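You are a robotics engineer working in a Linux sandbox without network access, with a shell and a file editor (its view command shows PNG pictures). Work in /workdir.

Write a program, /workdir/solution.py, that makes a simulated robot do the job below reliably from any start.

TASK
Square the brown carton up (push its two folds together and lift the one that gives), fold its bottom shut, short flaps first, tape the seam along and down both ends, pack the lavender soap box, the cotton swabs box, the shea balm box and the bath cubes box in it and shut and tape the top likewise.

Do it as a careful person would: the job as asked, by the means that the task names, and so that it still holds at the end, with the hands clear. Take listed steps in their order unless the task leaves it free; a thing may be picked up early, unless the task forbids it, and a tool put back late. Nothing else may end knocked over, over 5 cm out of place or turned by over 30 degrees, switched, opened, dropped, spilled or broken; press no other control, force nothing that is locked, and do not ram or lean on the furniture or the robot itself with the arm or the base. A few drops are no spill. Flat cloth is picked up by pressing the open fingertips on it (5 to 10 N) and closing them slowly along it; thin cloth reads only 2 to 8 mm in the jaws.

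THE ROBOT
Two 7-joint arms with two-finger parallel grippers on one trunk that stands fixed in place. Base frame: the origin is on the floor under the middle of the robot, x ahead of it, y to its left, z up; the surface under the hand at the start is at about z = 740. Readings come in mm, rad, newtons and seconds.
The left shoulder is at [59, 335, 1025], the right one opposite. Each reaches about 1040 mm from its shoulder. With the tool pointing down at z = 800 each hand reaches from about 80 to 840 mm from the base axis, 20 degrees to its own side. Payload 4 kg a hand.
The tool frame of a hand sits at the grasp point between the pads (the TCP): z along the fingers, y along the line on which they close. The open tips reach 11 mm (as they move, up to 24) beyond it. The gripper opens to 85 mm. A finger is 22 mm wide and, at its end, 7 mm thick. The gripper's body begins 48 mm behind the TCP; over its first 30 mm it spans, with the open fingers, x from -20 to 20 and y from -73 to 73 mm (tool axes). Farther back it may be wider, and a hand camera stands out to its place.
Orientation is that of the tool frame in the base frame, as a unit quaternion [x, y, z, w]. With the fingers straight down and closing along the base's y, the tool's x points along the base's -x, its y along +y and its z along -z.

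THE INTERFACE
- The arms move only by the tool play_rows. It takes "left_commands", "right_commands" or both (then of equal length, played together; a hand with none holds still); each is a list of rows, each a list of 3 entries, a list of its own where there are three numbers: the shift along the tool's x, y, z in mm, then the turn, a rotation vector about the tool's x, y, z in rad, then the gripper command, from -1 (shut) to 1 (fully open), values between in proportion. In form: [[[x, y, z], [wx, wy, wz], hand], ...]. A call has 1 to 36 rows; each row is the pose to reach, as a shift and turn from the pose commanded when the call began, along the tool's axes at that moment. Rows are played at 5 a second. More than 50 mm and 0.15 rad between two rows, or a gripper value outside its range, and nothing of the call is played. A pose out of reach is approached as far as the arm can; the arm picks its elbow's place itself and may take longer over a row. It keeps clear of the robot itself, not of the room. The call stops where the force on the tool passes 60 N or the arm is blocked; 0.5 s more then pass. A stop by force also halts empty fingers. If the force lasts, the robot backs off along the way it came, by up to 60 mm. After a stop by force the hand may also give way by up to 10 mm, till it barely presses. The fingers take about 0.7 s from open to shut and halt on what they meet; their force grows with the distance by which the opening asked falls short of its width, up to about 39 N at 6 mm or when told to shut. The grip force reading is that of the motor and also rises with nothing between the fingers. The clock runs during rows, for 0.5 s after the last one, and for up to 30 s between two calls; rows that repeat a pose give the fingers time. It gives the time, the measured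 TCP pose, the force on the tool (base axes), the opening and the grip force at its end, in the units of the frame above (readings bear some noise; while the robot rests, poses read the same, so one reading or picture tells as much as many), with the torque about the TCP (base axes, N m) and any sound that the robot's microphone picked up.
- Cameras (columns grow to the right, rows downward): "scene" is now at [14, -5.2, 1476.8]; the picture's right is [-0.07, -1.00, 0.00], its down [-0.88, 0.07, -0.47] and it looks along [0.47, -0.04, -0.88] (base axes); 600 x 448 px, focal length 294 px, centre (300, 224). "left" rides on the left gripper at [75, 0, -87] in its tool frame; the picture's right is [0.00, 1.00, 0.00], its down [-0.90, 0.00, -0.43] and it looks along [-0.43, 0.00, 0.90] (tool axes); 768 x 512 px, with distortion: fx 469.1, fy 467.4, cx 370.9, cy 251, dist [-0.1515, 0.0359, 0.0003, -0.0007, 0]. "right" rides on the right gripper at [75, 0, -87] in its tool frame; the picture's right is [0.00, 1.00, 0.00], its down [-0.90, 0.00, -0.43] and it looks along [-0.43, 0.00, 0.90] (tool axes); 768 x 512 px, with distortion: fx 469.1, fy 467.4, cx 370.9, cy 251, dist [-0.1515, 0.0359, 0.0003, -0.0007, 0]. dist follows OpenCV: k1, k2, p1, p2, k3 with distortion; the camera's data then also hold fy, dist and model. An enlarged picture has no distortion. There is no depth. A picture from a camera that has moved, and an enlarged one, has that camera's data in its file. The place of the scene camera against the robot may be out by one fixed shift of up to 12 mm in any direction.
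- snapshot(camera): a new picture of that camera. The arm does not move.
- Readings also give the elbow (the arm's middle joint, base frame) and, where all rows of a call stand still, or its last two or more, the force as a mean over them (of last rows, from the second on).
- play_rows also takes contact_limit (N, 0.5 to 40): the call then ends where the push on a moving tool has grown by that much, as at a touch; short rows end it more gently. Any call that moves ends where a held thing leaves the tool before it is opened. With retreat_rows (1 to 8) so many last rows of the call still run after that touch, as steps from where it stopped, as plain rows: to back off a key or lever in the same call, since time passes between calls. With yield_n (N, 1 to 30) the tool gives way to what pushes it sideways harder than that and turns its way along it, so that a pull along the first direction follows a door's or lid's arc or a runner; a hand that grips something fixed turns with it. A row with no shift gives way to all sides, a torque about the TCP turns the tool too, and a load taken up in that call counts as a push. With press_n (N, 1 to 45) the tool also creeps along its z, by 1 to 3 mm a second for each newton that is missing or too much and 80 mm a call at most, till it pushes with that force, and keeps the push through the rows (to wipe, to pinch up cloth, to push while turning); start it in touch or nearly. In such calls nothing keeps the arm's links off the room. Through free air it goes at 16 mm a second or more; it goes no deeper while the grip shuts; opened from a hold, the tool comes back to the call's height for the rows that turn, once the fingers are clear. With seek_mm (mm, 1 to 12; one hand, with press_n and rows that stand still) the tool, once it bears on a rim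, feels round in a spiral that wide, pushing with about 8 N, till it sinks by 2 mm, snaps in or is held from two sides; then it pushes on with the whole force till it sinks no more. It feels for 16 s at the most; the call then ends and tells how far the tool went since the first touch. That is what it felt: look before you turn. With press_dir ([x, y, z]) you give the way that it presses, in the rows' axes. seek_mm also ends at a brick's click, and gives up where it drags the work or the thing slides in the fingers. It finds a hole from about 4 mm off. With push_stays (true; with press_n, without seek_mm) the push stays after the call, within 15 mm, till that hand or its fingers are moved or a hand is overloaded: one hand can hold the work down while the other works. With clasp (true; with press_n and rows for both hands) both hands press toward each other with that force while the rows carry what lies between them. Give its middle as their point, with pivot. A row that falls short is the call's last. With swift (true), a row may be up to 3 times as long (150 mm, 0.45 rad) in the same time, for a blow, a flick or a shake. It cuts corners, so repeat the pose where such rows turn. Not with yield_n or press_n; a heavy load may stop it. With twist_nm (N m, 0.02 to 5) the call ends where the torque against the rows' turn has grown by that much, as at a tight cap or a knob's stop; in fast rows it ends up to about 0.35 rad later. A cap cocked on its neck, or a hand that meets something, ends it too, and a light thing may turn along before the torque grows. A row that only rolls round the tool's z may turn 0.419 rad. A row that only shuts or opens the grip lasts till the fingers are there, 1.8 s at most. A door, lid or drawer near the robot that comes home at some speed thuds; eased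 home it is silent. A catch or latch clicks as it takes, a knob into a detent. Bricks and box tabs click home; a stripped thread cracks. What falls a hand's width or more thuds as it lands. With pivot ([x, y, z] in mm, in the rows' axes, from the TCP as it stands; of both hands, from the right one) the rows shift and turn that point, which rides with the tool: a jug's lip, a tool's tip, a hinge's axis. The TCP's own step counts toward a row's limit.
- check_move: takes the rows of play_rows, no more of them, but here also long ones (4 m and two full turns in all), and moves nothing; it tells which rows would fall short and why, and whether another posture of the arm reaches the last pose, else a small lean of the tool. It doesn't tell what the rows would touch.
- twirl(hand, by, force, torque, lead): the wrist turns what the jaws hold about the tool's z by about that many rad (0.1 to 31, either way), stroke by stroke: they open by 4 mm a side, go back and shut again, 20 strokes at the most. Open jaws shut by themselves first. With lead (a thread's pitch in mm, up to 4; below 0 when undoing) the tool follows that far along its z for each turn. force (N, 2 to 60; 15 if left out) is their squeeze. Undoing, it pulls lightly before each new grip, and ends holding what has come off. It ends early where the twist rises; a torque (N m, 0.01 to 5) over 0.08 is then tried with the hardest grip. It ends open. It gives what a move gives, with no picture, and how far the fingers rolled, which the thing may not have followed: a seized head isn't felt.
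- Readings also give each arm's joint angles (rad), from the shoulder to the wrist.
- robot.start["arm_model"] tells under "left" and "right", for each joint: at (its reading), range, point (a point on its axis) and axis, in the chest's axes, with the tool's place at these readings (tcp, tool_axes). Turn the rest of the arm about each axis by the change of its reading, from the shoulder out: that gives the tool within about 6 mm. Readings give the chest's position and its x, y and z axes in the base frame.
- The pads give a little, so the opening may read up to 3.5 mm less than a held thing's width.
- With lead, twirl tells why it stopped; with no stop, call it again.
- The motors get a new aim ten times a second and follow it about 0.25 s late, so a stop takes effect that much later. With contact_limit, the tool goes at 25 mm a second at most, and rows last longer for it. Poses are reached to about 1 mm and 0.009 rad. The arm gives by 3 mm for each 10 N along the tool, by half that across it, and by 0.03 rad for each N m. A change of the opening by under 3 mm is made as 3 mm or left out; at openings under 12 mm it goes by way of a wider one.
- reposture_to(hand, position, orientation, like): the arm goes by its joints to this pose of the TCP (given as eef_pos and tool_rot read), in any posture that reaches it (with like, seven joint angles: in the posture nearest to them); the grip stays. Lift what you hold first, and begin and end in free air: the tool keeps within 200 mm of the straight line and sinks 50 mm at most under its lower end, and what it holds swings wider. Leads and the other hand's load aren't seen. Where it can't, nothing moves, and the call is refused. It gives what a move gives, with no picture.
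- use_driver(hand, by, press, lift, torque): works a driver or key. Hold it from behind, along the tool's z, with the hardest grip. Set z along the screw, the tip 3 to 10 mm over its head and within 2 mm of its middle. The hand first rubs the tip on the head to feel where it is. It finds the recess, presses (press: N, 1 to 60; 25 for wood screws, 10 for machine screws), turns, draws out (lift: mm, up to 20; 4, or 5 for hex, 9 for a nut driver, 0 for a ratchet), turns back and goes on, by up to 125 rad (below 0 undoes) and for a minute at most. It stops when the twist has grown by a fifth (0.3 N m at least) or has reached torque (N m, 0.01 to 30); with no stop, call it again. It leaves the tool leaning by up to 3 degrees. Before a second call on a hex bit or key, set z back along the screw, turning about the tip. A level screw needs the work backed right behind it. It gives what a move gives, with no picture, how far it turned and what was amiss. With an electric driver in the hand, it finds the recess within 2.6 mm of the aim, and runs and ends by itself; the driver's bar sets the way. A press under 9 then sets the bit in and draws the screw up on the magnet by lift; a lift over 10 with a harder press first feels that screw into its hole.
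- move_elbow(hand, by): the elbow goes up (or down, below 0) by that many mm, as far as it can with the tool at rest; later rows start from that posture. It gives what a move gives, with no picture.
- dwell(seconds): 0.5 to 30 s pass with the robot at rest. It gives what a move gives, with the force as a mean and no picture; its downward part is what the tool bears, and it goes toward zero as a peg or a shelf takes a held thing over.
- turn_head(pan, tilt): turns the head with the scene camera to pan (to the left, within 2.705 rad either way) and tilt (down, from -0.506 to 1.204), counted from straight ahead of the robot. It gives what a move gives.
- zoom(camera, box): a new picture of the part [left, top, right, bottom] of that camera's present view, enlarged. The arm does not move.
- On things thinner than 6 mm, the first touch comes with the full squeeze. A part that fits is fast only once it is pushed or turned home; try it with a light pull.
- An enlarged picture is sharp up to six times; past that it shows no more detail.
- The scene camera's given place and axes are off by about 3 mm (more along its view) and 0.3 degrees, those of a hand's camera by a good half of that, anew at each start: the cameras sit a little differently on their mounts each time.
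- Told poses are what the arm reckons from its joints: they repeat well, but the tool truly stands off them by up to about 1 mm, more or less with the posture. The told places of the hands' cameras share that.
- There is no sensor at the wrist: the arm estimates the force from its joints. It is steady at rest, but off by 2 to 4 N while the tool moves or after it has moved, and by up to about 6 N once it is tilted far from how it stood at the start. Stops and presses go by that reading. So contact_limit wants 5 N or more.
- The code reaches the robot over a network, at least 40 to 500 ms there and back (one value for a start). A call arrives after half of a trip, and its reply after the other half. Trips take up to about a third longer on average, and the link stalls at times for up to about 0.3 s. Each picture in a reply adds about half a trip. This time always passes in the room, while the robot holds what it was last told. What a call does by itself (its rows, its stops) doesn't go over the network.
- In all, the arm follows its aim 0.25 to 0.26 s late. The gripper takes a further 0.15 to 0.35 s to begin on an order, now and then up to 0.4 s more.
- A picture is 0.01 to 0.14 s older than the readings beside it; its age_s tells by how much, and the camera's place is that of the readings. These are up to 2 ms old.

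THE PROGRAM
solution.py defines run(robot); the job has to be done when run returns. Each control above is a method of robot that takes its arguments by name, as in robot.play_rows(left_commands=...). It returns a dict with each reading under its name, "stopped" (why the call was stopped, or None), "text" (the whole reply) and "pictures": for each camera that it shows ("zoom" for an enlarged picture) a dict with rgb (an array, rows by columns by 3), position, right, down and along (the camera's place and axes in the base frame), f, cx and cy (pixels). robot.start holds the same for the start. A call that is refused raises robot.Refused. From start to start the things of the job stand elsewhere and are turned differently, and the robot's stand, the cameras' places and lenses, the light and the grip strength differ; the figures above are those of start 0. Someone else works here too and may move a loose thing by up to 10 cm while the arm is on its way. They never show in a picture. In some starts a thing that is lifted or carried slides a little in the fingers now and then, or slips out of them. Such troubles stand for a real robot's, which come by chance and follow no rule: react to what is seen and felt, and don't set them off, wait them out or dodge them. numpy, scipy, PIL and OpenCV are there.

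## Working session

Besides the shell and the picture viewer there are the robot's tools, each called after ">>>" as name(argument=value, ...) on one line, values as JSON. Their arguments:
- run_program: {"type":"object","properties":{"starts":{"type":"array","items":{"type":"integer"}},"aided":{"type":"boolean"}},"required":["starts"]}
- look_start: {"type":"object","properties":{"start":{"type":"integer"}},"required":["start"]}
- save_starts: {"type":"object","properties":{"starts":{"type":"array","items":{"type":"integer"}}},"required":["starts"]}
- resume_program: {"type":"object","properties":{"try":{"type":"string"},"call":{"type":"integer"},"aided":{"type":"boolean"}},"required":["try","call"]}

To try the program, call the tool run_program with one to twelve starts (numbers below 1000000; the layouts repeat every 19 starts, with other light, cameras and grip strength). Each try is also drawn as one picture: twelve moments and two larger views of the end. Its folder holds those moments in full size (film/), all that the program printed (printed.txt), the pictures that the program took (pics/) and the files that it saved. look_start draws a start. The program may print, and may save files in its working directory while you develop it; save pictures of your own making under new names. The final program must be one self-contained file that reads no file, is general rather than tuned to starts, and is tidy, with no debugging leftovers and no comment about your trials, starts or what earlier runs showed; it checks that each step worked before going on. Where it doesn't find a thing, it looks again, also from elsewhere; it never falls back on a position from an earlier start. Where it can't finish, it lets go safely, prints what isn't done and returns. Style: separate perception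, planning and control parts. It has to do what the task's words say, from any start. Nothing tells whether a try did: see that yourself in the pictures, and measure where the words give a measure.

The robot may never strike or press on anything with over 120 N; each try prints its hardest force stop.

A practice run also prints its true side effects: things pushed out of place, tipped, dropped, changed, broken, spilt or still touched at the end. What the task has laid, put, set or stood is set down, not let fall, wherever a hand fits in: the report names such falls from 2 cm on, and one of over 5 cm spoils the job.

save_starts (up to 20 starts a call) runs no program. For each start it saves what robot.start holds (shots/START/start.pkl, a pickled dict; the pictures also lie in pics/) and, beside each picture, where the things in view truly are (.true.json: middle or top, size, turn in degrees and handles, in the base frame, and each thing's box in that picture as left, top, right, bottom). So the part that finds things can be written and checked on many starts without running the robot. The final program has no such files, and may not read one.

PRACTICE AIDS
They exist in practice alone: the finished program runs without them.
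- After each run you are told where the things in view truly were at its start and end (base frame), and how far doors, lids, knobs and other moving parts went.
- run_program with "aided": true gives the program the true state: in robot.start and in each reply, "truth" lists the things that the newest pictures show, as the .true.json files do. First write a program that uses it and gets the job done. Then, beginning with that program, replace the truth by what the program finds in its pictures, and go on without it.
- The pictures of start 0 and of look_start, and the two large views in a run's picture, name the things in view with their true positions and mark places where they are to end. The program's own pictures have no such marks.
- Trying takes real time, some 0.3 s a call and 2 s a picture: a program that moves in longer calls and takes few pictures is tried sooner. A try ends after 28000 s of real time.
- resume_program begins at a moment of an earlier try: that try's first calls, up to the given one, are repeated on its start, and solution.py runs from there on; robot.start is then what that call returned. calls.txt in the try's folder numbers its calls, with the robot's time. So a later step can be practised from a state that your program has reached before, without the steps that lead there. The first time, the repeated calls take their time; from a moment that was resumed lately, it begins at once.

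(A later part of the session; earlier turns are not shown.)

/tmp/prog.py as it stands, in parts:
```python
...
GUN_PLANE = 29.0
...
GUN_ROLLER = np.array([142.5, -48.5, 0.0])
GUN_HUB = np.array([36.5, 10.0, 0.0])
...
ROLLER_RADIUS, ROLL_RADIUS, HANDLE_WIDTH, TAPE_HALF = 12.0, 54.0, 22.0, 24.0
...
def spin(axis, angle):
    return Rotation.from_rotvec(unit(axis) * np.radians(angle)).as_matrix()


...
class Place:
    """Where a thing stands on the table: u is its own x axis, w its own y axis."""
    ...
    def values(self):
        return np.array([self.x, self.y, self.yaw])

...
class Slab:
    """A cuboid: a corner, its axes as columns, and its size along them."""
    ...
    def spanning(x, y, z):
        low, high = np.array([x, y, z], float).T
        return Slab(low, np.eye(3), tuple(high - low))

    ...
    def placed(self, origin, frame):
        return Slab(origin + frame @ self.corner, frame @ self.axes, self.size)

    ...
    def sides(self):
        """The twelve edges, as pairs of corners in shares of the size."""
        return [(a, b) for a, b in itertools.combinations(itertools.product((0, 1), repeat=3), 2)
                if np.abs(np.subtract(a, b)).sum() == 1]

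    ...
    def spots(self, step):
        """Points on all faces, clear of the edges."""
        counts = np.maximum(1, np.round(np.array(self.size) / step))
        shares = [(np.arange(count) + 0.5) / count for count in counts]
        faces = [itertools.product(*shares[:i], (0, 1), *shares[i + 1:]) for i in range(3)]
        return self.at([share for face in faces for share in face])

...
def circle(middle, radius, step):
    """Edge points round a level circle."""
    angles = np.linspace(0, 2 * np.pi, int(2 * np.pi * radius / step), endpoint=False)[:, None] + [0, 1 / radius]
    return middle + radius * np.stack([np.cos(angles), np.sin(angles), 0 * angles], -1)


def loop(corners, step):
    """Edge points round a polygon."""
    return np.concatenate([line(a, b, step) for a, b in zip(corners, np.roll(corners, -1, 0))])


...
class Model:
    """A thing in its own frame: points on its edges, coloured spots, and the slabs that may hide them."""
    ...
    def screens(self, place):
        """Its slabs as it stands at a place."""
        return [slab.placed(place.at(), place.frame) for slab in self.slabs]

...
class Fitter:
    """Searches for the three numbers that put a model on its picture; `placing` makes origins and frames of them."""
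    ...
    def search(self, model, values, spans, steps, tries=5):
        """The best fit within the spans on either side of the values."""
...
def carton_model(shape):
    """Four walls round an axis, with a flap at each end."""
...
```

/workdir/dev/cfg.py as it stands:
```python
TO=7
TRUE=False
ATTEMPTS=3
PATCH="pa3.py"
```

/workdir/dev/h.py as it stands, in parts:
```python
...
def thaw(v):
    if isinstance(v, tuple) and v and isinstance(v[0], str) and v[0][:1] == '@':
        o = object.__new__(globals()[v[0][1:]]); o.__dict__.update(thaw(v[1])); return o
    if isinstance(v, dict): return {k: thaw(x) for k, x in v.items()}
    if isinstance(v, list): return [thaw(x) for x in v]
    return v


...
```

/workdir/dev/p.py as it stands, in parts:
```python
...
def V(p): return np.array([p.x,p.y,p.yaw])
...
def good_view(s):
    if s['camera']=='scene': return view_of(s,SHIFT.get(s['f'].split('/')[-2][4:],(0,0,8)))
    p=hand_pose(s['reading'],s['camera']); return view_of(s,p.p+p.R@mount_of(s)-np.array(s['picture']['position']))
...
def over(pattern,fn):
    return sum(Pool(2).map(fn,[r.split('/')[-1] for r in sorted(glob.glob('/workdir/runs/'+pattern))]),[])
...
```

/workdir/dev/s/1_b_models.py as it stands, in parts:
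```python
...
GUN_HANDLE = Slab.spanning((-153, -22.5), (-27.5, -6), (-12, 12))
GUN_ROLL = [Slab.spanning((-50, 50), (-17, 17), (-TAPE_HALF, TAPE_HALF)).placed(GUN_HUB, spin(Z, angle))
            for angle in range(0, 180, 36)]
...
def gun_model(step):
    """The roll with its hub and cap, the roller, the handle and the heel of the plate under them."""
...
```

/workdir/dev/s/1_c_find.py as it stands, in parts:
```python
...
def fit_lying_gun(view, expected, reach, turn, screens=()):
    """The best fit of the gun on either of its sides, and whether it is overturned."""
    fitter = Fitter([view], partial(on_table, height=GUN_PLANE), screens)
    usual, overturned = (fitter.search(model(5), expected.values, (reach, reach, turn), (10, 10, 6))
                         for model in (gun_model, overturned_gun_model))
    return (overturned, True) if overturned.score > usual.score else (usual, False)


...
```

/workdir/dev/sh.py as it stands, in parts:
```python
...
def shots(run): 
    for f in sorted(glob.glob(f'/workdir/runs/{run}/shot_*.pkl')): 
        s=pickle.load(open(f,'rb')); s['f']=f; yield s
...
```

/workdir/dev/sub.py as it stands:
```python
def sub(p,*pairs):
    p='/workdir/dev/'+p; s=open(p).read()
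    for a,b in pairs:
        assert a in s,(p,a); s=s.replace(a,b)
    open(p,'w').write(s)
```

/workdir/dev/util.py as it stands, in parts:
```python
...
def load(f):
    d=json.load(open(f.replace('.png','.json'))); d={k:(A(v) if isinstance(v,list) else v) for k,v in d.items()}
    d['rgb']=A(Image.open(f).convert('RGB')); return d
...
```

```bash
cd /workdir && cat dev/s/1_b_models.py dev/s/1_c_find.py; grep -n "gun" dev/s/1_d_sight.py
```

```text
FLAP_INSET = 3.0        # a flap is this much shorter than its wall at each side
TRAY_HALF, TRAY_RIM = (100.0, 140.0), 12.0
LEAFLET_HALF, LEAFLET_UP, LEAFLET_DEPTH = (210.0, 153.0), sin(30) * Y + cos(30) * Z, 193.0
GUN_HEEL = GUN_HUB + (-25, 0, TAPE_HALF)        # the part of the roll that the hand's camera has in its view
GUN_HANDLE = Slab.spanning((-153, -22.5), (-27.5, -6), (-12, 12))
GUN_ROLL = [Slab.spanning((-50, 50), (-17, 17), (-TAPE_HALF, TAPE_HALF)).placed(GUN_HUB, spin(Z, angle))
            for angle in range(0, 180, 36)]
BOX_COLOURS = dict(zip(GOODS, ("purple", "teal", "orange", "pink")))


@lru_cache(maxsize=256)
def carton_model(shape):
    """Four walls round an axis, with a flap at each end."""
    if shape.stand in ("tube", "lying"):
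        side = 2 * HALF_SHORT * (cos(shape.wall) * X + sin(shape.wall) * Z)
        first, axis = -HALF_LONG * X + BOARD * Z, -Y
        ends = ((90.0 * (shape.stand == "lying"),) * 3, (0.0, 0.0, 0.0))
    else:
        side = 2 * HALF_SHORT * (cos(shape.wall) * X + sin(shape.wall) * Y)
        first, axis = -HALF_LONG * X - side / 2 + (shape.rim - WALL / 2) * Z, Z
        ends = ((90.0 * (shape.stand == "upright"),) * 3, shape.flaps)
    corners = [first, first + 2 * HALF_LONG * X, first + 2 * HALF_LONG * X + side, first + side]
    slabs, edges = [], []

    def add(slab, skipped):
        slabs.append(slab)
        sides = [(a, b) for a, b in slab.sides() if not (a[1] == b[1] in skipped)]
        if shape == FLAT:
            sides = [(a, b) for a, b in sides if a[2] == b[2] == 1 and slab.axes[2, 2] > 0]
        edges.extend(line(*slab.at(pair), 10) for pair in sides)

    for i, (a, b) in enumerate(zip(corners, corners[1:] + corners[:1])):
        along, length = unit(b - a), np.linalg.norm(b - a)
        out, half = np.cross(along, axis), WALL / 2 - SHORT_DROP * (i % 2)
        angles = [flaps[(0, 2, 1, 2)[i]] for flaps in ends]
        add(Slab(a - half * axis, np.column_stack([along, axis, out]), (length, 2 * half, BOARD)),
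            [end for end in (0, 1) if angles[end] < 15])
        for up, angle in zip((-axis, axis), angles):
            frame = np.column_stack([along, cos(angle) * up - sin(angle) * out, cos(angle) * out + sin(angle) * up])
            add(Slab(a + half * up + FLAP_INSET * along, frame, (length - 2 * FLAP_INSET, FLAP, BOARD)),
                [0] * (angle < 15) + [1] * (angle > 88))
    slit = corners[3] + BOARD * Z
    slits = np.vstack([line(slit + side * 54 * Y, slit + side * 118 * Y, 4)[:, 0] for side in (-1, 1)])
    spots = {"black": slits, "kraft": slits + np.outer(np.resize((-12, 12), len(slits)), X)} if shape == FLAT else {}
    return Model(np.concatenate(edges), 10, spots, slabs)


@lru_cache
def gun_model(step):
    """The roll with its hub and cap, the roller, the handle and the heel of the plate under them."""
    top, roller = GUN_HUB + TAPE_HALF * Z, GUN_ROLLER + TAPE_HALF * Z
    heel = np.array([(-27.5, -5, -29), (-27.5, 6.5, -29), (-10, 6.5, -29)])
    circles = [(top, ROLL_RADIUS), (top, 37.8), (top, 36), (top + 3.5 * Z, 13.8), (GUN_HUB - TAPE_HALF * Z, ROLL_RADIUS),
               (roller, ROLLER_RADIUS)]
    edges = [circle(*rim, step) for rim in circles] + [GUN_HANDLE.edges(step), line(*heel[:2], step), line(*heel[1:], step)]
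    red = np.vstack([GUN_HANDLE.spots(12)] + [circle(top + 4 * Z * (radius < 14), radius, 12)[:, 0] for radius in (8, 20, 31)])
    return Model(np.concatenate(edges), step, {"red": red, "black": circle(roller, 7, 5)[:, 0]}, [GUN_HANDLE, *GUN_ROLL])


@lru_cache
def overturned_gun_model(step):
    """The gun with its plate uppermost, as it rests on its cap and its butt."""
    frame, sunk = spin(Y, -4) @ spin(X, 180), -2 * Z
    plate = np.array([(x, y, -29) for x, y in ((-41, 24), (-41, -30), (95, -44), (137, -55), (143, -45), (62, 26))])
    cover = [Slab.spanning(x, y, (-28.5, -26.5)) for x, y in (((-41, 62), (-34, 24)), ((62, 95), (-42, 2)))]
    top, roller = GUN_HUB - TAPE_HALF * Z, GUN_ROLLER - TAPE_HALF * Z
    circles = [(top, ROLL_RADIUS), (top, 36), (GUN_HUB + TAPE_HALF * Z, ROLL_RADIUS), (roller, ROLLER_RADIUS)]
    edges = np.concatenate([circle(*rim, step) for rim in circles] + [GUN_HANDLE.edges(step), loop(plate, step)])
    return Model(sunk + edges @ frame.T, step, {"red": sunk + GUN_HANDLE.spots(12) @ frame.T},
                 [slab.placed(sunk, frame) for slab in (GUN_HANDLE, *GUN_ROLL, *cover)])


def tray_model():
    spots = {"grey": loop(rectangle(TRAY_HALF[0] - 10, TRAY_HALF[1] - 10, TRAY_FLOOR), 25)[:, 0],
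             "kraft": loop(rectangle(TRAY_HALF[0] + 14, TRAY_HALF[1] + 14), 25)[:, 0]}
    return Model(loop(rectangle(*TRAY_HALF, TRAY_RIM), 8), 8, spots, [])


def leaflet_model():
    def upright(points):
        return points[..., :1] * X + (points[..., 1:2] + LEAFLET_HALF[1]) * LEAFLET_UP

    margin = loop(rectangle(LEAFLET_HALF[0] - 12, LEAFLET_HALF[1] - 12), 20)[:, 0]
    return Model(upright(loop(rectangle(*LEAFLET_HALF), 8)), 8, {"paper": upright(margin)}, [])


def table_edge_model():
    """A stretch of the table's front edge along y, with the bright top beyond it and the dark room before it."""
    edge = line(-350 * Y, 350 * Y, 8)
    return Model(edge, 8, {"tabletop": edge[:, 0] + 14 * X, "not tabletop": edge[:, 0] - 18 * X}, [])


def box_model(name, size):
    def grown(by):
        return Slab.spanning(*[(-half - by, half + by) for half in (size[0] / 2, size[1] / 2)], (-by, size[2] + by))

    slab, colour = grown(0), "glossy " + BOX_COLOURS[name]
    rim = grown(-1.5).edges(5)[:, 0]
    spots = {colour: np.vstack([slab.spots(14), rim[rim[:, 2] > size[2] - 2] + 1.5 * Z]), "not " + colour: grown(1.5).edges(4)[:, 0]}
    return Model(slab.edges(4), 4, spots, [slab])


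def pads_model():
    """The outline of the open pads as the hand's camera sees them, in the tool's frame."""
    inner, outer, tip = FULL_GAP / 2, FULL_GAP / 2 + PAD_THICK, tip_length(FULL_GAP)
    corners = np.array([(PAD_HALF, outer, tip - 36), (PAD_HALF, outer, tip), (PAD_HALF, inner, tip),
                        (-PAD_HALF, inner, tip), (-PAD_HALF, inner, tip - 36)])
    edges = [line(a * (1, side, 1), b * (1, side, 1), 1) for a, b in zip(corners, corners[1:]) for side in (-1, 1)]
    return Model(np.concatenate(edges), 1, {}, [])


def ball(middle, radius):
    return middle + radius * np.array([unit(way) for way in itertools.product((-1, 0, 1), repeat=3) if any(way)])


def arm_hulls(joints, pose):
    """Sets of points whose hulls cover an arm, from the points of its joints and the pose of its hand."""
    half, tip = pose.gap / 2, tip_length(pose.gap)
    sections = [((half - 1, tip + 1), (half + 10, tip + 1), (half + 17, tip - 40), (half - 1, tip - 40)),
                ((half, tip - 36), (half + 19, tip - 36), (half / 3 + 62, half / 2 - 64), (76, -80), (half, -80)),
                ((-60, -60), (60, -60), (60, -110), (-60, -110))]
    hulls = [np.array([(x, side * y, z) for y, z in section for x in (-depth, depth)])
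             for section, depth in zip(sections, (13, 20, 21)) for side in (-1, 1)]
    hulls += [Slab.spanning((-55, 98), (-20, 20), (-165, -78)).corners(), Slab.spanning((-40, 78), (-49, 49), (-165, -100)).corners()]
    hulls = [pose.p + points @ pose.R.T for points in hulls]
    chain = [joints[1], joints[3], joints[5], pose.p - 160 * pose.R[:, 2]]
    for a, b, radius in zip(chain, chain[1:], (85, 75, 58)):
        stops = np.linspace(a, b, 5)
        hulls += [np.vstack([ball(p, radius), ball(q, radius)]) for p, q in zip(stops, stops[1:])]
    return hulls


def fit_carton(views, expected, shapes, reach, turn):
    """The best fit of the carton in one of the shapes, and that shape with its loose angles adjusted."""
    fitter, step = Fitter(views), 8 if reach < 60 else 11
    fit, shape = max(((fitter.search(carton_model(shape), expected.values, (reach, reach, turn), (step, step, step / 2.5)), shape)
                      for shape in shapes), key=lambda option: option[0].score)
    for step in (8, 8, 4, 4, 2, 1) * (shape != FLAT):
        options = [(fitter.refine(carton_model(other), fit.values, max(step, 2) * np.array([1, 1, 0.4])), other)
                   for other in shape.variants(step)]
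        fit, shape = max([(fit, shape)] + options, key=lambda option: option[0].score)
    return fit, shape


def camera_error(views, model, origin, frame, reach):
    """The fit of the shift that the camera needs to see a model where it is known to be."""
    def placing(shifts):
        return origin - shifts, np.tile(frame, (len(shifts), 1, 1))

    return Fitter(views, placing, softness=reach / 40).search(model, (0, 0, 0), [reach] * 3, [reach / 6] * 3)


def camera_mount(picture, pose):
    """Where a hand's camera sits in the tool's frame, from its picture of the open pads."""
    view = View(picture)
    fit = camera_error([view], pads_model(), pose.p, pose.R, 7)
    return pose.R.T @ (view.position + fit.values - pose.p) if fit.edges > 0.35 else HAND_CAMERA


def fit_lying_gun(view, expected, reach, turn, screens=()):
    """The best fit of the gun on either of its sides, and whether it is overturned."""
    fitter = Fitter([view], partial(on_table, height=GUN_PLANE), screens)
    usual, overturned = (fitter.search(model(5), expected.values, (reach, reach, turn), (10, 10, 6))
                         for model in (gun_model, overturned_gun_model))
    return (overturned, True) if overturned.score > usual.score else (usual, False)


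def fit_hold(view, pose, hold):
    """How the gun sits in the fingers: they let it slide between them, and tip about the line on which they close.

    The numbers are the shift of the roll's heel from where it would be at the old grip, for one tilt after another.
    """
    def at_tilt(tilt, heel, reach):
        frame = GunHold.tilted(tilt).gun(pose)[1]

        def placing(heels):
            return pose.p + heels @ pose.R.T - frame @ GUN_HEEL, np.tile(frame, (len(heels), 1, 1))

        fitter = Fitter([view], placing, softness=0.3)
        if reach > 3:
            return fitter.search(gun_model(3), heel, (reach, 0, reach), (3, 3, 3), tries=2), tilt
        return fitter.refine(gun_model(3), heel, [reach] * 3, finest=0.15), tilt

    def best(options):
        return max(options, key=lambda option: option[0].score)

    fit, tilt = best(at_tilt(tilt, GunHold.tilted(tilt).R.T @ (GUN_HEEL - hold.p), 15) for tilt in range(-10, 60, 6))
    for step, count in ((2.0, 4), (0.5, 3)):
        fit, tilt = best([at_tilt(tilt + k * step, fit.values, step / 2) for k in range(-count, count + 1)])
    R = GunHold.tilted(tilt).R
    return fit, GunHold((GUN_HEEL - R @ fit.values) * (1, 0, 1) + GUN_GRIP[1] * Y, R)


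def fit_box(view, expected, reach, turn, screens=()):
    """The best fit of a box that lies as expected, but maybe elsewhere."""
    fitter = Fitter([view], partial(on_table, height=expected.base), screens)
    fit = fitter.search(box_model(expected.name, expected.size), expected.place.values, (reach, reach, turn), (7, 7, 10))
    return fit, replace(expected, place=fit.place)
10:        "tape gun": [(GUN_HUB[0], GUN_HUB[0], GUN_HUB[1], GUN_HUB[1], ROLL_RADIUS), (-152, -15, -28, -5, 0),
41:        "tape gun": (gun_model(5), GUN_PLANE, (240, -560, 0), (200, 280, 60), (12, 12, 7.5)),
83:        """Find all that stands on the table. Returns the places of the flat carton and of the tape gun."""
92:        return places.pop("carton"), places["tape gun"]
154:    # ---- the tape gun
156:    def find_gun(self, expected, carton, shape):
157:        """The gun's place on the table, with the right hand aside, and whether it is overturned."""
162:            fit, overturned = fit_lying_gun(look(), expected, reach, turn, screens)
164:                self.table.places["tape gun"] = fit.place
166:        raise Trouble("the tape gun is not to be seen")
168:    def lying_gun(self, expected, overturned):
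169:        """The gun under the right hand."""
170:        fit, seen_overturned = fit_lying_gun(self._from_hand("right"), expected, 110, 30)
172:            raise Trouble("the tape gun is not under the hand")
173:        self.table.places["tape gun"] = fit.place
176:    def held_gun(self, hold):
179:            raise Trouble("the tape gun is not as it should be in the hand")
```

```bash
cd /workdir && sed -n 60,175p dev/s/1_d_sight.py; grep -n "^class \|^def \|    def " dev/s/1_a_view.py
```

```text
    def _from_elsewhere(self):
        """The whole scene, with the head in another pose."""
        pan, tilt = self.HEAD_POSES[self.head_turns % len(self.HEAD_POSES)]
        self.head_turns += 1
        self.robot.turn_head(pan=pan, tilt=tilt)
        self.overview = self.robot.snapshot(camera="scene")["pictures"]["scene"]
        return self._view(self.overview, self.shift)

    def _close_up(self, middle, radius):
        """The part of the scene round a point."""
        whole = View(self.overview, self.shift)
        half = whole.size * min(0.5, radius * whole.focal[1] / np.linalg.norm(middle - whole.position) / whole.size[1])
        centre = np.clip(whole.project(middle), half, whole.size - half)
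        box = [int(value) for value in (*(centre - half), *(centre + half))]
        return self._view(self.robot.zoom(camera="scene", box=box)["pictures"]["zoom"], self.shift)

    def _from_hand(self, hand):
        picture, pose = self.robot.snapshot(camera=hand)["pictures"][hand], self.arms.measured(hand)
        return self._view(picture, pose.p + pose.R @ self.mounts[hand] - picture["position"])

    # ---- the table

    def survey(self):
        """Find all that stands on the table. Returns the places of the flat carton and of the tape gun."""
        view, places = self._from_elsewhere(), {}
        for name, (model, height, middle, *search) in self.SEARCHES.items():
            front = places["table's edge"].x if places else 0.0
            fit = Fitter([view], partial(on_table, height=height)).search(model, middle + front * X, *search)
            if not fit.good(0.1, 0.3):
                raise Trouble(f"the {name} is not to be seen")
            places[name] = fit.place
        self.table.places = places
        return places.pop("carton"), places["tape gun"]

    def _correct(self, change):
        """Shift the scene camera, and with it what was surveyed."""
        eye, self.shift = self.shift + self.overview["position"], self.shift + change
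        for name, place in self.table.places.items():
            point = place.at() + change + (place.at() - eye) * change[2] / (eye[2] - TABLE)
            self.table.places[name] = Place(*point[:2], place.yaw)

    # ---- the carton

    def _carton_view(self, place, shape, reach):
        return self._close_up(place.at(HALF_SHORT) if shape == FLAT else place.at(0, 0, 110), 195 + reach)

    def carton(self, expected, shapes):
        """The carton's place, and which of the shapes it has."""
        found = []
        for reach, turn in ((45, 10), (135, 30), (250, 80)):
            if reach > 200:
                self._from_elsewhere()
            fit, shape = fit_carton([self._carton_view(expected, shapes[0], reach)], expected, shapes, reach, turn)
            if fit.good() and self.table.inside(fit.place.at()) > 0:
                found.append((fit, shape))
                if fit.good(0.28):
                    break
        if not found:
            raise Trouble("the carton is not to be seen")
        fit, shape = max(found, key=lambda option: option[0].edges)
        return fit.place, shape

    def align(self, expected, shape, hands):
        """The carton's place by the cameras of these hands, which is also used to correct the scene camera."""
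        scene = self._carton_view(expected, shape, 45)
        fits = [fit_carton([self._from_hand(hand)], expected, [shape], 30, 8) for hand in hands]
        fits = [(fit.place, shape) for fit, shape in fits if fit.good()]
        if not fits or not fits[0][0].near(fits[-1][0], 8, 3):
            raise Trouble("the carton is not where it was")
        place = fits[0][0].toward(fits[-1][0], 0.5)
        error = camera_error([scene], carton_model(fits[0][1]), place.at(), place.frame, 18)
        if not error.good():
            raise Trouble("the cameras do not agree on the carton")
        self._correct(error.values)
        return place

    def carton_moved(self, place, shape):
        """Whether the carton is plainly somewhere else, or gone."""
        fit = fit_carton([self._carton_view(place, shape, 45)], place, [shape], 45, 10)[0]
        return not fit.good() or not fit.place.near(place, 7, 3)

    def untaped(self, carton, shape):
        """The parts of the seam and of the end walls on which the hands' cameras see too little tape."""
        missing = []
        for hand, end in zip(HANDS, (-1, 1)):
            view = self._from_hand(hand)
            place = fit_carton([view], carton, [shape], 12, 4)[0].place
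            corner = place.at(end * OUT_LONG, 0, shape.rim + BOARD)
            parts = {"seam": (-end * place.u, range(10, 110, 10), 7), "end wall": (-Z, range(10, 50, 10), 3)}
            for name, (way, starts, least) in parts.items():
                if sum(view.shows_tape(corner + start * way, way, place.w) for start in starts) < least:
                    missing.append(f"the {name} on the {hand}")
        return missing

    # ---- the tape gun

    def find_gun(self, expected, carton, shape):
        """The gun's place on the table, with the right hand aside, and whether it is overturned."""
        screens = carton_model(shape).screens(carton)
        looks = ((partial(self._close_up, expected.at(), 220), 110, 50), (partial(self._from_hand, "right"), 200, 90),
                 (self._from_elsewhere, 400, 180))
        for look, reach, turn in looks:
            fit, overturned = fit_lying_gun(look(), expected, reach, turn, screens)
            if fit.good(together=0.9):
                self.table.places["tape gun"] = fit.place
                return fit.place, overturned
        raise Trouble("the tape gun is not to be seen")

    def lying_gun(self, expected, overturned):
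        """The gun under the right hand."""
        fit, seen_overturned = fit_lying_gun(self._from_hand("right"), expected, 110, 30)
        if not fit.good(together=0.9) or seen_overturned != overturned:
            raise Trouble("the tape gun is not under the hand")
        self.table.places["tape gun"] = fit.place
        return fit.place

7:def rise(x, start, end):
11:def smooth(image, sigma):
15:class View:
24:    def __init__(self, picture, shift=(0, 0, 0), hulls=()):
39:    def project(self, points):
52:    def scale(self, point):
56:    def _edges(self):
69:    def _colour(self, name):
86:    def _map(self, name, blur):
100:    def sample(self, name, points, blur=0.0):
104:    def edge_match(self, points, ahead, blur):
111:    def shows_tape(self, start, way, across):
113:        def mean(offset):
123:class Slab:
130:    def spanning(x, y, z):
134:    def at(self, shares):
137:    def placed(self, origin, frame):
140:    def corners(self):
143:    def sides(self):
148:    def edges(self, step):
151:    def spots(self, step):
158:    def hides(self, eye, points):
166:def line(a, b, step):
173:def circle(middle, radius, step):
179:def loop(corners, step):
184:def rectangle(half_x, half_y, z=0.0):
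189:class Model:
196:    def screens(self, place):
200:    def seen_from(self, eye, screens=()):
202:        def seen(points, beside=False):
220:class Fit:
229:    def place(self):
232:    def good(self, edges=0.2, together=0.0):
237:def on_table(values, height=0.0):
243:class Fitter:
249:    def __init__(self, views, placing=on_table, screens=(), softness=0.5):
252:    def _visible(self, model, values):
257:    def _sums(self, parts, values, step):
272:    def _best(self, parts, values, step, count=1):
283:    def rate(self, model, values, step=FINEST):
287:    def refine(self, model, values, steps, finest=FINEST):
302:    def search(self, model, values, spans, steps, tries=5):
```

```bash
cd /workdir && cp -r dev/s dev/s_ctx10 && sed -n 56,110p dev/s/1_a_view.py; sed -n 186,312p dev/s/1_a_view.py; sed -n 25,48p dev/s/0_base.py; ls dev/*.py
```

```text
    def _edges(self):
        """How distinct the edge at each pixel is (0 to 1), times the cosine and sine of twice its direction."""
        red, green, blue = np.log(smooth(self.rgb, 0.8) + 12).transpose(2, 0, 1)
        channels = np.dstack([(red + green + blue) / 3, smooth(red - green, 0.7), smooth(blue - green, 0.7)])
        dx, dy = (cv2.Sobel(channels, cv2.CV_32F, *order, scale=1 / 8) for order in ((1, 0), (0, 1)))
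        turned = np.dstack([np.sum(dy * dy - dx * dx, -1), -2 * np.sum(dx * dy, -1)])
        strength = np.sqrt(np.linalg.norm(turned, axis=-1))
        around = smooth(strength, 3.5)
        peak = cv2.dilate(strength, np.ones((5, 5)))
        grain = max(0.004, 2 * np.median(strength))
        distinct = np.maximum(strength - 0.8 * around, 0) / (np.maximum(peak - 0.8 * around, 0) + grain)
        return turned * (distinct / (strength ** 2 + 1e-12))[..., None]

    def _colour(self, name):
        """How well each pixel has the colour (0 to 1)."""
        if name.startswith("not "):
            return 1 - self._colour(name[4:])
        hue, saturation, value = cv2.split(cv2.cvtColor(smooth(self.rgb, 1.0) / 255, cv2.COLOR_RGB2HSV))
        if name.startswith("glossy "):
            return np.maximum(self._colour(name[7:]), 0.5 * rise(value, 0.8, 0.92))
        if name == "tabletop":
            return self._colour("kraft") * rise(value, 0.4, 0.55)
        if name == "black":
            return rise(value, 0.36, 0.24)
        if name in ("grey", "paper"):
            wood = np.median(saturation[self._colour("kraft") > 0.9])
            return rise(saturation / wood, *((0.65, 0.45) if name == "grey" else (0.85, 0.65))) * rise(value, 0.2, 0.3)
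        middle, spread, faint, sure = self.COLOURS[name]
        return rise(np.abs(wrap(hue - middle)), spread, 0.7 * spread) * rise(saturation, faint, sure) * rise(value, 0.08, 0.16)

    def _map(self, name, blur):
        """Edges or a colour, blurred by about so many pixels; the last channel tells where the picture is clear."""
        level = int(np.clip(np.round(2 * np.log2(max(blur, 0.5))), -2, 10))
        if name not in self._maps:
            found = self._edges() if name == "edges" else self._colour(name)[..., None]
            self._maps[name] = np.float32(np.dstack([found * self.clear[..., None], self.clear]))
        if (name, level) not in self._maps:
            image = smooth(self._maps[name], 2 ** (level / 2))
            if name == "edges":
                image[..., :2] *= np.hypot(1, 2 ** (level / 2) / 1.6)
                image[..., :2] /= np.maximum(1, np.linalg.norm(image[..., :2], axis=-1, keepdims=True))
            self._maps[name, level] = image
        return self._maps[name, level]

    def sample(self, name, points, blur=0.0):
        """A map at rows of points."""
        return cv2.remap(self._map(name, blur), np.float32(self.project(points)), None, cv2.INTER_LINEAR)

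    def edge_match(self, points, ahead, blur):
        """How well an edge runs from each point toward the one ahead (-1 to 1), and whether the point is clear."""
        step = self.project(ahead) - self.project(points)
        x, y = step[..., 0], step[..., 1]
        found = self.sample("edges", points, blur)
        return (found[..., 0] * (x * x - y * y) + found[..., 1] * 2 * x * y) / (x * x + y * y + 1e-9), found[..., 2]



@dataclass(frozen=True, eq=False)
class Model:
    """A thing in its own frame: points on its edges, coloured spots, and the slabs that may hide them."""
    edges: np.ndarray
    spacing: float
    spots: dict
    slabs: list

    def screens(self, place):
        """Its slabs as it stands at a place."""
        return [slab.placed(place.at(), place.frame) for slab in self.slabs]

    def seen_from(self, eye, screens=()):
        """The visible edge points, their weights, and the visible spots. Edges that lie close together share a weight."""
        def seen(points, beside=False):
            hidden = np.zeros(len(points), bool)
            for slab in [*self.slabs, *screens]:
                hidden |= slab.hides(eye, eye + 3 * (points - eye) if beside and slab in self.slabs else points)
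            return ~hidden

        edges = self.edges[seen(self.edges[:, 0])]
        rays = (edges - eye) * np.linalg.norm(eye) / np.linalg.norm(edges - eye, axis=-1, keepdims=True)
        points, ways = rays[:, 0], rays[:, 1] - rays[:, 0]
        ways = ways / (np.linalg.norm(ways, axis=-1, keepdims=True) + 1e-9)
        along = ways @ points.T - np.sum(ways * points, -1, keepdims=True)
        across = np.sqrt(np.abs(distance.cdist(points, points, "sqeuclidean") - along ** 2))
        near = rise(np.abs(along), self.spacing, 0) * rise(across, self.spacing / 2, self.spacing / 4) * (ways @ ways.T) ** 2
        colours = {name: spots[seen(spots, name.startswith("not "))] for name, spots in self.spots.items()}
        return edges, 1 / np.maximum(1, near.sum(1)), colours


@dataclass(frozen=True, eq=False)
class Fit:
    """Three numbers that place a model, the evidence for it, and how well its visible edges and spots match (0 to 1)."""
    values: np.ndarray
    score: float
    edges: float
    colour: float
    seen: float

    @property
    def place(self):
        return Place(*map(float, self.values))

    def good(self, edges=0.2, together=0.0):
        """Whether enough is in view, and the edges, alone and together with the colour, match better than this."""
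        return self.seen > 15 and self.edges > edges and self.edges + self.colour > together


def on_table(values, height=0.0):
    """Origins and frames for rows of (x, y, yaw)."""
    frames = Rotation.from_rotvec(np.radians(values[:, 2:]) * Z).as_matrix()
    return np.c_[values[:, :2], np.full(len(values), TABLE + height)], frames


class Fitter:
    """Searches for the three numbers that put a model on its picture; `placing` makes origins and frames of them."""

    EDGE_BAR, COLOUR_BAR = 0.2, 0.5     # what a visible point has to match to count in favour
    FINEST = 0.3

    def __init__(self, views, placing=on_table, screens=(), softness=0.5):
        self.views, self.placing, self.screens, self.softness = views, placing, screens, softness

    def _visible(self, model, values):
        (origin,), (frame,) = self.placing(values[None])
        screens = [slab.placed(-frame.T @ origin, frame.T) for slab in self.screens]
        return [model.seen_from(frame.T @ (view.position - origin), screens) for view in self.views]

    def _sums(self, parts, values, step):
        """For each row of values: the summed match and count of the edge points, the spots on the thing, and those beside it."""
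        origins, frames = self.placing(values)
        origins, frames, thin = origins[:, None], frames.transpose(0, 2, 1), int(np.clip(step / 3, 1, 3))
        sums = np.zeros((3, 2, len(values)))
        for view, (edges, weights, colours) in zip(self.views, parts):
            blur = max(0.5 * step, self.softness) * view.scale(origins.mean((0, 1)))
            if len(edges):
                points, ahead = (edges[::thin, i] @ frames + origins for i in (0, 1))
                sums[0] += thin * (np.array(view.edge_match(points, ahead, blur)) @ weights[::thin])
            for name, spots in colours.items():
                if len(spots):
                    sums[1 + name.startswith("not ")] += view.sample(name, spots @ frames + origins, blur).sum(1).T
        return sums

    def _best(self, parts, values, step, count=1):
        """The best rows of values that are not each other's neighbours."""
        edges, on, beside = np.dstack([self._sums(parts, values[i:i + 1500], step) for i in range(0, len(values), 1500)])
        scores = (1, -self.EDGE_BAR) @ edges + (1, -self.COLOUR_BAR) @ (on + beside)
        fits = []
        for _ in range(count):
            i = scores.argmax()
            fits.append(Fit(values[i], scores[i], edges[0, i] / (edges[1, i] + 1), on[0, i] / (on[1, i] + 1), edges[1, i]))
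            scores = np.where(np.linalg.norm(values - values[i], axis=1) < 2.5 * step, -np.inf, scores)
        return fits

    def rate(self, model, values, step=FINEST):
        values = np.array(values, float)
        return self._best(self._visible(model, values), values[None], step)[0]

    def refine(self, model, values, steps, finest=FINEST):
        """Climb from the values with ever shorter steps; the first of the steps is in mm."""
        values, steps = np.array(values, float), np.array(steps, float)
        around = np.array(list(itertools.product((0, -1, 1), repeat=3)))
        parts = self._visible(model, values)
        while True:
            for _ in range(4):
                fit, = self._best(parts, values + around * steps, steps[0])
                values, before = fit.values, values
                if np.array_equal(values, before):
                    break
            if steps[0] <= finest:
                return self.rate(model, values, finest)
            steps /= 2

    def search(self, model, values, spans, steps, tries=5):
        """The best fit within the spans on either side of the values."""
        values, steps = np.array(values, float), np.array(steps, float)
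        ranges = [step * np.arange(-round(span / step), round(span / step) + 1) for span, step in zip(spans, steps)]
        starts = []
        for turns in np.array_split(ranges[2], 1 + int(np.ptp(ranges[2]) / 45)):
            grid = values + np.array(list(itertools.product(*ranges[:2], turns)))
            starts += self._best(self._visible(model, grid.mean(0)), grid, steps[0], tries)
        starts = [fit.values for fit in sorted(starts, key=lambda fit: -fit.score)[:tries]] + [values]
        best = max((self.refine(model, start, steps / 2, finest=1.3) for start in starts), key=lambda fit: fit.score)
        return self.refine(model, best.values, steps / max(steps[0], 2))
# The carton. Heights count from the table it stands on.
BOARD = 3.5
HALF_LONG, HALF_SHORT = 110.0, 75.0             # from the middle to the hinges
OUT_LONG, OUT_SHORT = HALF_LONG + BOARD, HALF_SHORT + BOARD
WALL, FLAP = 101.0, 76.0
SHORT_DROP = 4.0                                # the short flaps are hinged this much lower
RIM_INVERTED = FLAP + WALL                      # the upper hinges while it stands on its top flaps
RIM_UPRIGHT = BOARD + WALL                      # and while it stands on its taped bottom
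FLOOR = 2 * BOARD
FLAT_LEFT, FLAT_RIGHT = -HALF_LONG, HALF_LONG + 2 * HALF_SHORT
FLAT_HALF = WALL / 2 + FLAP

# The tape gun in its own frame: x to the nose, z up as it lies, origin in its middle plane.
GUN_PLANE = 29.0
GUN_GRIP = np.array([-45.0, -16.5, 5.0])
GUN_ROLLER = np.array([142.5, -48.5, 0.0])
GUN_HUB = np.array([36.5, 10.0, 0.0])
GUN_BUTT = np.array([-150.0, -16.5, 0.0])
GUN_NOSE = 154.5
ROLLER_RADIUS, ROLL_RADIUS, HANDLE_WIDTH, TAPE_HALF = 12.0, 54.0, 22.0, 24.0

# The goods: width, length and height.
GOODS = {
    "lavender soap box": (56.0, 85.0, 34.0),
dev/cfg.py
dev/cl.py
dev/e1.py
dev/e10.py
dev/e11.py
dev/e12.py
dev/e13.py
dev/e14.py
dev/e15.py
dev/e16.py
dev/e17.py
dev/e18.py
dev/e19.py
dev/e2.py
dev/e20.py
dev/e3.py
dev/e4.py
dev/e5.py
dev/e6.py
dev/e7.py
dev/e8.py
dev/e9.py
dev/fl.py
dev/h.py
dev/k.py
dev/lay.py
dev/lays.py
dev/lib.py
dev/m1.py
dev/m10.py
dev/m11.py
dev/m12.py
dev/m13.py
dev/m14.py
dev/m15.py
dev/m16.py
dev/m17.py
dev/m18.py
dev/m2.py
dev/m3.py
dev/m4.py
dev/m5.py
dev/m6.py
dev/m7.py
dev/m8.py
dev/m9.py
dev/margins.py
dev/mock.py
dev/p.py
dev/pa1.py
dev/pa2.py
dev/pa3.py
dev/press.py
dev/sh.py
dev/short.py
dev/sq.py
dev/sub.py
dev/t.py
dev/t2.py
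dev/t3.py
dev/t40.py
dev/t41.py
dev/t42.py
dev/t43.py
dev/table_truth.py
dev/tp.py
dev/util.py
dev/vee.py
dev/verify.py
dev/x1.py
```

```bash
cd /workdir/dev && cat > /tmp/e.py <<'EOF'
exec(open('sub.py').read())
s=open('s/1_b_models.py').read()
old=s[s.index('@lru_cache\ndef overturned_gun_model'):s.index('def tray_model')]
new='''@lru_cache
def fallen_gun_model(rest):
    """The gun as it rests on something other than its plate: its roll, roller, handle and plate from all sides."""
    frame, height = GUN_RESTS[rest]
    origin = (height - GUN_PLANE) * Z
    plate = np.array([(x, y, -29) for x, y in ((-41, 24), (-41, -30), (95, -44), (137, -55), (143, -45), (62, 26))])
    slabs = [Slab.spanning(x, y, (-28.5, -26.5)) for x, y in (((-41, 62), (-34, 24)), ((62, 95), (-42, 2)))]
    slabs += [GUN_HANDLE, *GUN_ROLL, Slab.spanning((-10, 10), (-10, 10), (-23, 23)).placed(GUN_ROLLER, np.eye(3))]
    rims = ((GUN_HUB, ROLL_RADIUS), (GUN_HUB, 36), (GUN_ROLLER, ROLLER_RADIUS))
    edges = [circle(middle + side * TAPE_HALF * Z, radius, 5) for middle, radius in rims for side in (-1, 1)]
    edges = np.concatenate(edges + [GUN_HANDLE.edges(5), loop(plate, 5)])
    return Model(origin + edges @ frame.T, 5, {"red": origin + GUN_RED @ frame.T}, [slab.placed(origin, frame) for slab in slabs])


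'''
sub('s/1_b_models.py',(old,new),
('''BOX_COLOURS = dict(''','''GUN_RED = np.vstack([GUN_HANDLE.spots(12)] + [circle(GUN_HUB + (TAPE_HALF + 4 * (radius < 14)) * Z, radius, 12)[:, 0]
                                              for radius in (8, 20, 31)])
# What a fallen gun may rest on, with its axes in the frame of its place and the height of its origin.
GUN_RESTS = {"cap": (spin(Y, -4) @ spin(X, 180), 27.0), "roll": (spin(Y, -21) @ spin(X, -90), 49.0),
             "roller": (spin(Y, -6.5) @ spin(X, 90), 44.5)}
BOX_COLOURS = dict('''),
('''    red = np.vstack([GUN_HANDLE.spots(12)] + [circle(top + 4 * Z * (radius < 14), radius, 12)[:, 0] for radius in (8, 20, 31)])
''',''),
('{"red": red, "black": circle(roller, 7, 5)[:, 0]}','{"red": GUN_RED, "black": circle(roller, 7, 5)[:, 0]}'))
s=open('s/1_c_find.py').read()
old=s[s.index('def fit_lying_gun'):s.index('def fit_hold')]
sub('s/1_c_find.py',(old,'''def fit_lying_gun(view, expected, reach, turn, screens=()):
    """The best fit of the gun on the table, and what it rests on."""
    fitter = Fitter([view], partial(on_table, height=GUN_PLANE), screens)
    models = {"plate": gun_model(5), **{rest: fallen_gun_model(rest) for rest in GUN_RESTS}}
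    return max(((fitter.search(model, expected.values, (reach, reach, turn), (10, 10, 6)), rest) for rest, model in models.items()),
               key=lambda option: option[0].score)


'''))
EOF
python3 /tmp/e.py; cat sh.py | head -40; python3 - <<'EOF'
import pickle
s=pickle.load(open('/workdir/runs/068_start208/shot_099.pkl','rb')); print({k:(v if k not in('picture','reading','truth') else '...') for k,v in s.items()})
EOF
grep -n "gun" h.py
```

```text
"""sh.py run filter out cols scale : montage of saved shots"""
import pickle,glob,sys,cv2,numpy as np
def shots(run): 
    for f in sorted(glob.glob(f'/workdir/runs/{run}/shot_*.pkl')): 
        s=pickle.load(open(f,'rb')); s['f']=f; yield s
def montage(ims,out,cols,W=400):
    H=int(W*0.7); rows=(len(ims)+cols-1)//cols; M=np.zeros((rows*H,cols*W,3),np.uint8)
    for i,(im,t) in enumerate(ims):
        k=min(W/im.shape[1],H/im.shape[0]); im=cv2.resize(np.ascontiguousarray(im),None,fx=k,fy=k,interpolation=cv2.INTER_AREA)[:H,:W]
        cv2.putText(im,t,(3,13),0,0.42,(0,0,0),3); cv2.putText(im,t,(3,13),0,0.42,(255,255,0),1)
        M[i//cols*H:i//cols*H+im.shape[0],i%cols*W:i%cols*W+im.shape[1]]=im
    cv2.imwrite(out,M[...,::-1])
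if __name__=='__main__':
    run,flt,out,cols,W=sys.argv[1:6]
    ims=[(s['picture']['rgb'][...,:3],f"{s['f'].split('/')[-2][4:]} {s['n']} {s['tag'][0]} {s['where'].split('<')[-1].split(':')[0]}") for s in shots(run) if eval(flt,dict(s=s,tag=s['tag'][0],cam=s['camera'],n=s['n'],w=s['where']))]
    print(len(ims)); montage(ims,out,int(cols),int(W))
{'n': 99, 'where': 'look:1864<tape:2277', 'picture': '...', 'camera': 'scene', 'truth': '...', 'reading': '...', 'tag': ('carton', ('@Place', {'x': 451.5, 'y': -79.5, 'yaw': -144.19999999999993}), [('@Shape', {'stand': 'inverted', 'wall': 90.0, 'flaps': (45.0, 45.0, 87.0)}), ('@Shape', {'stand': 'inverted', 'wall': 90.0, 'flaps': (90.0, 90.0, 90.0)})])}
138:        return flat, Place(*L['gun'])
164:    def gun(s, expected):
165:        if 'red tape gun' not in s.r.truth: s.r.snapshot(camera='scene')
166:        t = s.r.truth['red tape gun']; got = Place(*t['centre'][:2], t['yaw'])
167:        if not got.near(expected, 8, 4): print('gun off', got.at() - expected.at(), wrap(got.yaw - expected.yaw), t['tilt'])
170:    def find_gun(s, expected, carton, shape):
171:        s.tag = ('find_gun', freeze(expected), freeze(carton), freeze(shape))
173:        return s.gun(expected)
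175:    def lying_gun(s, expected):
176:        s.tag = ('gun', freeze(expected))
178:        return s.gun(expected)
180:    def held_gun(s, hold):
183:        t, m = s.r.truth['red tape gun'], s.arms.measured('right')
222:    for n in ('fit_carton', 'camera_error', 'fit_lying_gun', 'fit_hold', 'fit_box'): fitted(n)
236:        if name in ('find_gun', 'lying_gun') and 'red tape gun' in T: t = T['red tape gun']; return diff(r[0] if name == 'find_gun' else r, Place(*t['centre'][:2], t['yaw']))
238:        if name == 'held_gun' and 'red tape gun' in T:
239:            t, m = T['red tape gun'], s.arms.measured('right'); c, h = m.R.T @ (t['centre'] - m.p), m.R.T @ (t['handles'][0] - m.p)
254:    for n in ('survey', 'carton', 'align', 'carton_moved', 'untaped', 'find_gun', 'lying_gun', 'held_gun', 'goods', 'box', 'packed_box'): method(n)
```

```bash
cd /workdir/dev && grep -n "def thaw" -A8 h.py | head -12; cat > t44.py <<'EOF'
exec(open('/workdir/dev/p.py').read())
def one(run):
    out=[]; last=None
    for s in shots(run):
        if s['tag'][0] not in ('find_gun','lying_gun') or 'red tape gun' not in s['truth']: continue
        t=s['truth']['red tape gun']; true=Place(*t['centre'][:2],t['yaw']); tag=thaw(s['tag'])
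        v=good_view(s); screens=carton_model(tag[3]).screens(tag[2]) if tag[0]=='find_gun' else ()
        fitter=Fitter([v],partial(on_table,height=GUN_PLANE),screens)
        models={"plate":gun_model(5),**{r:fallen_gun_model(r) for r in GUN_RESTS}}
        t0=time.time(); e=Place(true.x+25,true.y-30,true.yaw+12)
        fits={r:fitter.search(m,e.values,(110,110,50),(10,10,6)) for r,m in models.items()}
        best=max(fits,key=lambda r:fits[r].score); f=fits[best]
        out.append((run,s['n'],s['camera'],t['centre'][2],t['tilt'],best,[round(x.score) for x in fits.values()],round(f.edges,2),round(f.colour,2),np.round(V(f.place)-V(true)).tolist(),round(time.time()-t0,1)))
    return out
R=over(sys.argv[1],one); pickle.dump(R,open('/tmp/t44.pkl','wb'))
N=[r for r in R if abs(r[4])<3]
for r in R:
    if abs(r[4])>=3 or r[5]!='plate' or r[6][0]-max(r[6][1:])<25: print(*r)
print(len(N),'normal; margins',np.percentile([r[6][0]-max(r[6][1:]) for r in N],[0,5,50]) if N else None)
EOF
export OMP_NUM_THREADS=1; time python3 t44.py '06[78]_*'
```

```text
267:def thaw(v):
268-    if isinstance(v, tuple) and v and isinstance(v[0], str) and v[0][:1] == '@':
269-        o = object.__new__(globals()[v[0][1:]]); o.__dict__.update(thaw(v[1])); return o
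270-    if isinstance(v, dict): return {k: thaw(x) for k, x in v.items()}
271-    if isinstance(v, list): return [thaw(x) for x in v]
272-    return v
273-
274-
275-def run(robot):multiprocessing.pool.RemoteTraceback: 
"""
Traceback (most recent call last):
  File "/workdir/dev/t44.py", line 7, in one
    v=good_view(s); screens=carton_model(tag[3]).screens(tag[2]) if tag[0]=='find_gun' else ()
                            ~~~~~~~~~~~~^^^^^^^^
TypeError: unhashable type: 'dict'
"""

The above exception was the direct cause of the following exception:

Traceback (most recent call last):
  File "/workdir/dev/t44.py", line 15, in <module>
    R=over(sys.argv[1],one); pickle.dump(R,open('/tmp/t44.pkl','wb'))
  File "<string>", line 48, in over
TypeError: unhashable type: 'dict'

real	0m0.486s
user	0m0.380s
sys	0m0.082s
```

```bash
cd /workdir/dev && sed -i "s/tag=thaw(s\['tag'\])/tag=thaw(list(s['tag']))/" t44.py && sed -i "1a exec(_h[_h.index('def thaw'):_h.index('def run(')])" t44.py && python3 - <<'EOF'
import pickle
for n in (100,101,103): 
    s=pickle.load(open(f'/workdir/runs/068_start208/shot_{n}.pkl','rb')); print(s['tag'])
EOF
sed -n 205,256p h.py
```

```text
('find_gun', ('@Place', {'x': np.float64(549.25), 'y': np.float64(-443.75), 'yaw': -90}), ('@Place', {'x': 451.25, 'y': -79.25, 'yaw': -144.29999999999993}), ('@Shape', {'stand': 'inverted', 'wall': 90.0, 'flaps': (45.0, 44.0, 87.0)}))
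('find_gun', ('@Place', {'x': np.float64(549.25), 'y': np.float64(-443.75), 'yaw': -90}), ('@Place', {'x': 451.25, 'y': -79.25, 'yaw': -144.29999999999993}), ('@Shape', {'stand': 'inverted', 'wall': 90.0, 'flaps': (45.0, 44.0, 87.0)}))
('find_gun', ('@Place', {'x': np.float64(549.25), 'y': np.float64(-443.75), 'yaw': -90}), ('@Place', {'x': 451.25, 'y': -79.25, 'yaw': -144.29999999999993}), ('@Shape', {'stand': 'inverted', 'wall': 90.0, 'flaps': (45.0, 44.0, 87.0)}))

    def box(s, box):
        s.tag = ('box', box.name, freeze(box))
        s.r.snapshot(camera='left')
        got = s.true_box(box.name)
        if got.place.distance(box.place) > 8: print(box.name, 'off', got.place.at() - box.place.at())
        return got


def watch(cls):
    notes, G = [], globals()
    def fitted(name):
        f = G[name]
        def g(*a, **k):
            t0 = time.process_time(); r = f(*a, **k); fit = r[0] if isinstance(r, tuple) else r
            notes.append(f'[e{fit.edges:.2f} c{fit.colour:.2f} n{fit.seen:.0f} s{fit.score:.0f} {fit.values if name in ("camera_error", "fit_carton") else ""} {time.process_time() - t0:.1f}s]'); return r
        G[name] = g
    for n in ('fit_carton', 'camera_error', 'fit_lying_gun', 'fit_hold', 'fit_box'): fitted(n)
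    def show(v):
        if isinstance(v, Place): return f'({v.x:.0f} {v.y:.0f} {v.yaw:.1f})'
        if isinstance(v, Shape): return f'{v.stand} {v.wall:.0f} {[int(x) for x in v.flaps]}'
        if isinstance(v, Box): return f'{v.name[:4]}{show(v.place)}{v.size[2]:.0f}'
        if isinstance(v, GunHold): return f'{v.p - GUN_GRIP} tilt {v.tilt:.1f}'
        if isinstance(v, dict): v = list(v.values())
        return ' '.join(map(show, v)) if isinstance(v, (tuple, list)) else str(v)
    def errors(s, name, a, r):
        T = s.robot.truth
        if not T or r is None: return None
        def diff(p, q, per=360): return np.r_[q.local(p.at()), wrap(p.yaw - q.yaw, per)]
        if name in ('carton', 'align'):
            t = true_carton(T, s.robot.memory); return t and diff(r[0] if name == 'carton' else r, t[0], 180)
        if name in ('find_gun', 'lying_gun') and 'red tape gun' in T: t = T['red tape gun']; return diff(r[0] if name == 'find_gun' else r, Place(*t['centre'][:2], t['yaw']))
        if name in ('box', 'packed_box') and r.name in T: t = T[r.name]; return diff(r.place, Place(*t['centre'][:2], t['yaw']), 90)
        if name == 'held_gun' and 'red tape gun' in T:
            t, m = T['red tape gun'], s.arms.measured('right'); c, h = m.R.T @ (t['centre'] - m.p), m.R.T @ (t['handles'][0] - m.p)
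            R = leaning(-X, np.degrees(np.arctan2((c - h)[2], (c - h)[0])), X); p = -R @ c; p[1] = GUN_GRIP[1]
            return m.R.T @ (r.roller(m) - GunHold(p, R).roller(m))
    def method(name):
        f = getattr(cls, name)
        def g(s, *a):
            s.tag = (name, *freeze([list(x) if isinstance(x, tuple) else x for x in a])); notes.clear(); r = err = None
            try: r = f(s, *a); return r
            finally:
                try: err = errors(s, name, a, r)
                except Exception as e: notes.append(f'ERR {e!r}')
                s.robot.flush(); line = f'   > {name} {show(r)} {"" if err is None else f"err {err}"} {" ".join(notes)}' + (f' shift {s.shift}' if name == 'align' else '') + (f' {show(s.table.places)}' if name == 'survey' else '')
                s.robot.log.write(line + '\n'); s.robot.log.flush()
                if err is not None and np.abs(err).max() > 7: print(s.robot.n, line[:200])
        setattr(cls, name, g)
    for n in ('survey', 'carton', 'align', 'carton_moved', 'untaped', 'find_gun', 'lying_gun', 'held_gun', 'goods', 'box', 'packed_box'): method(n)
```

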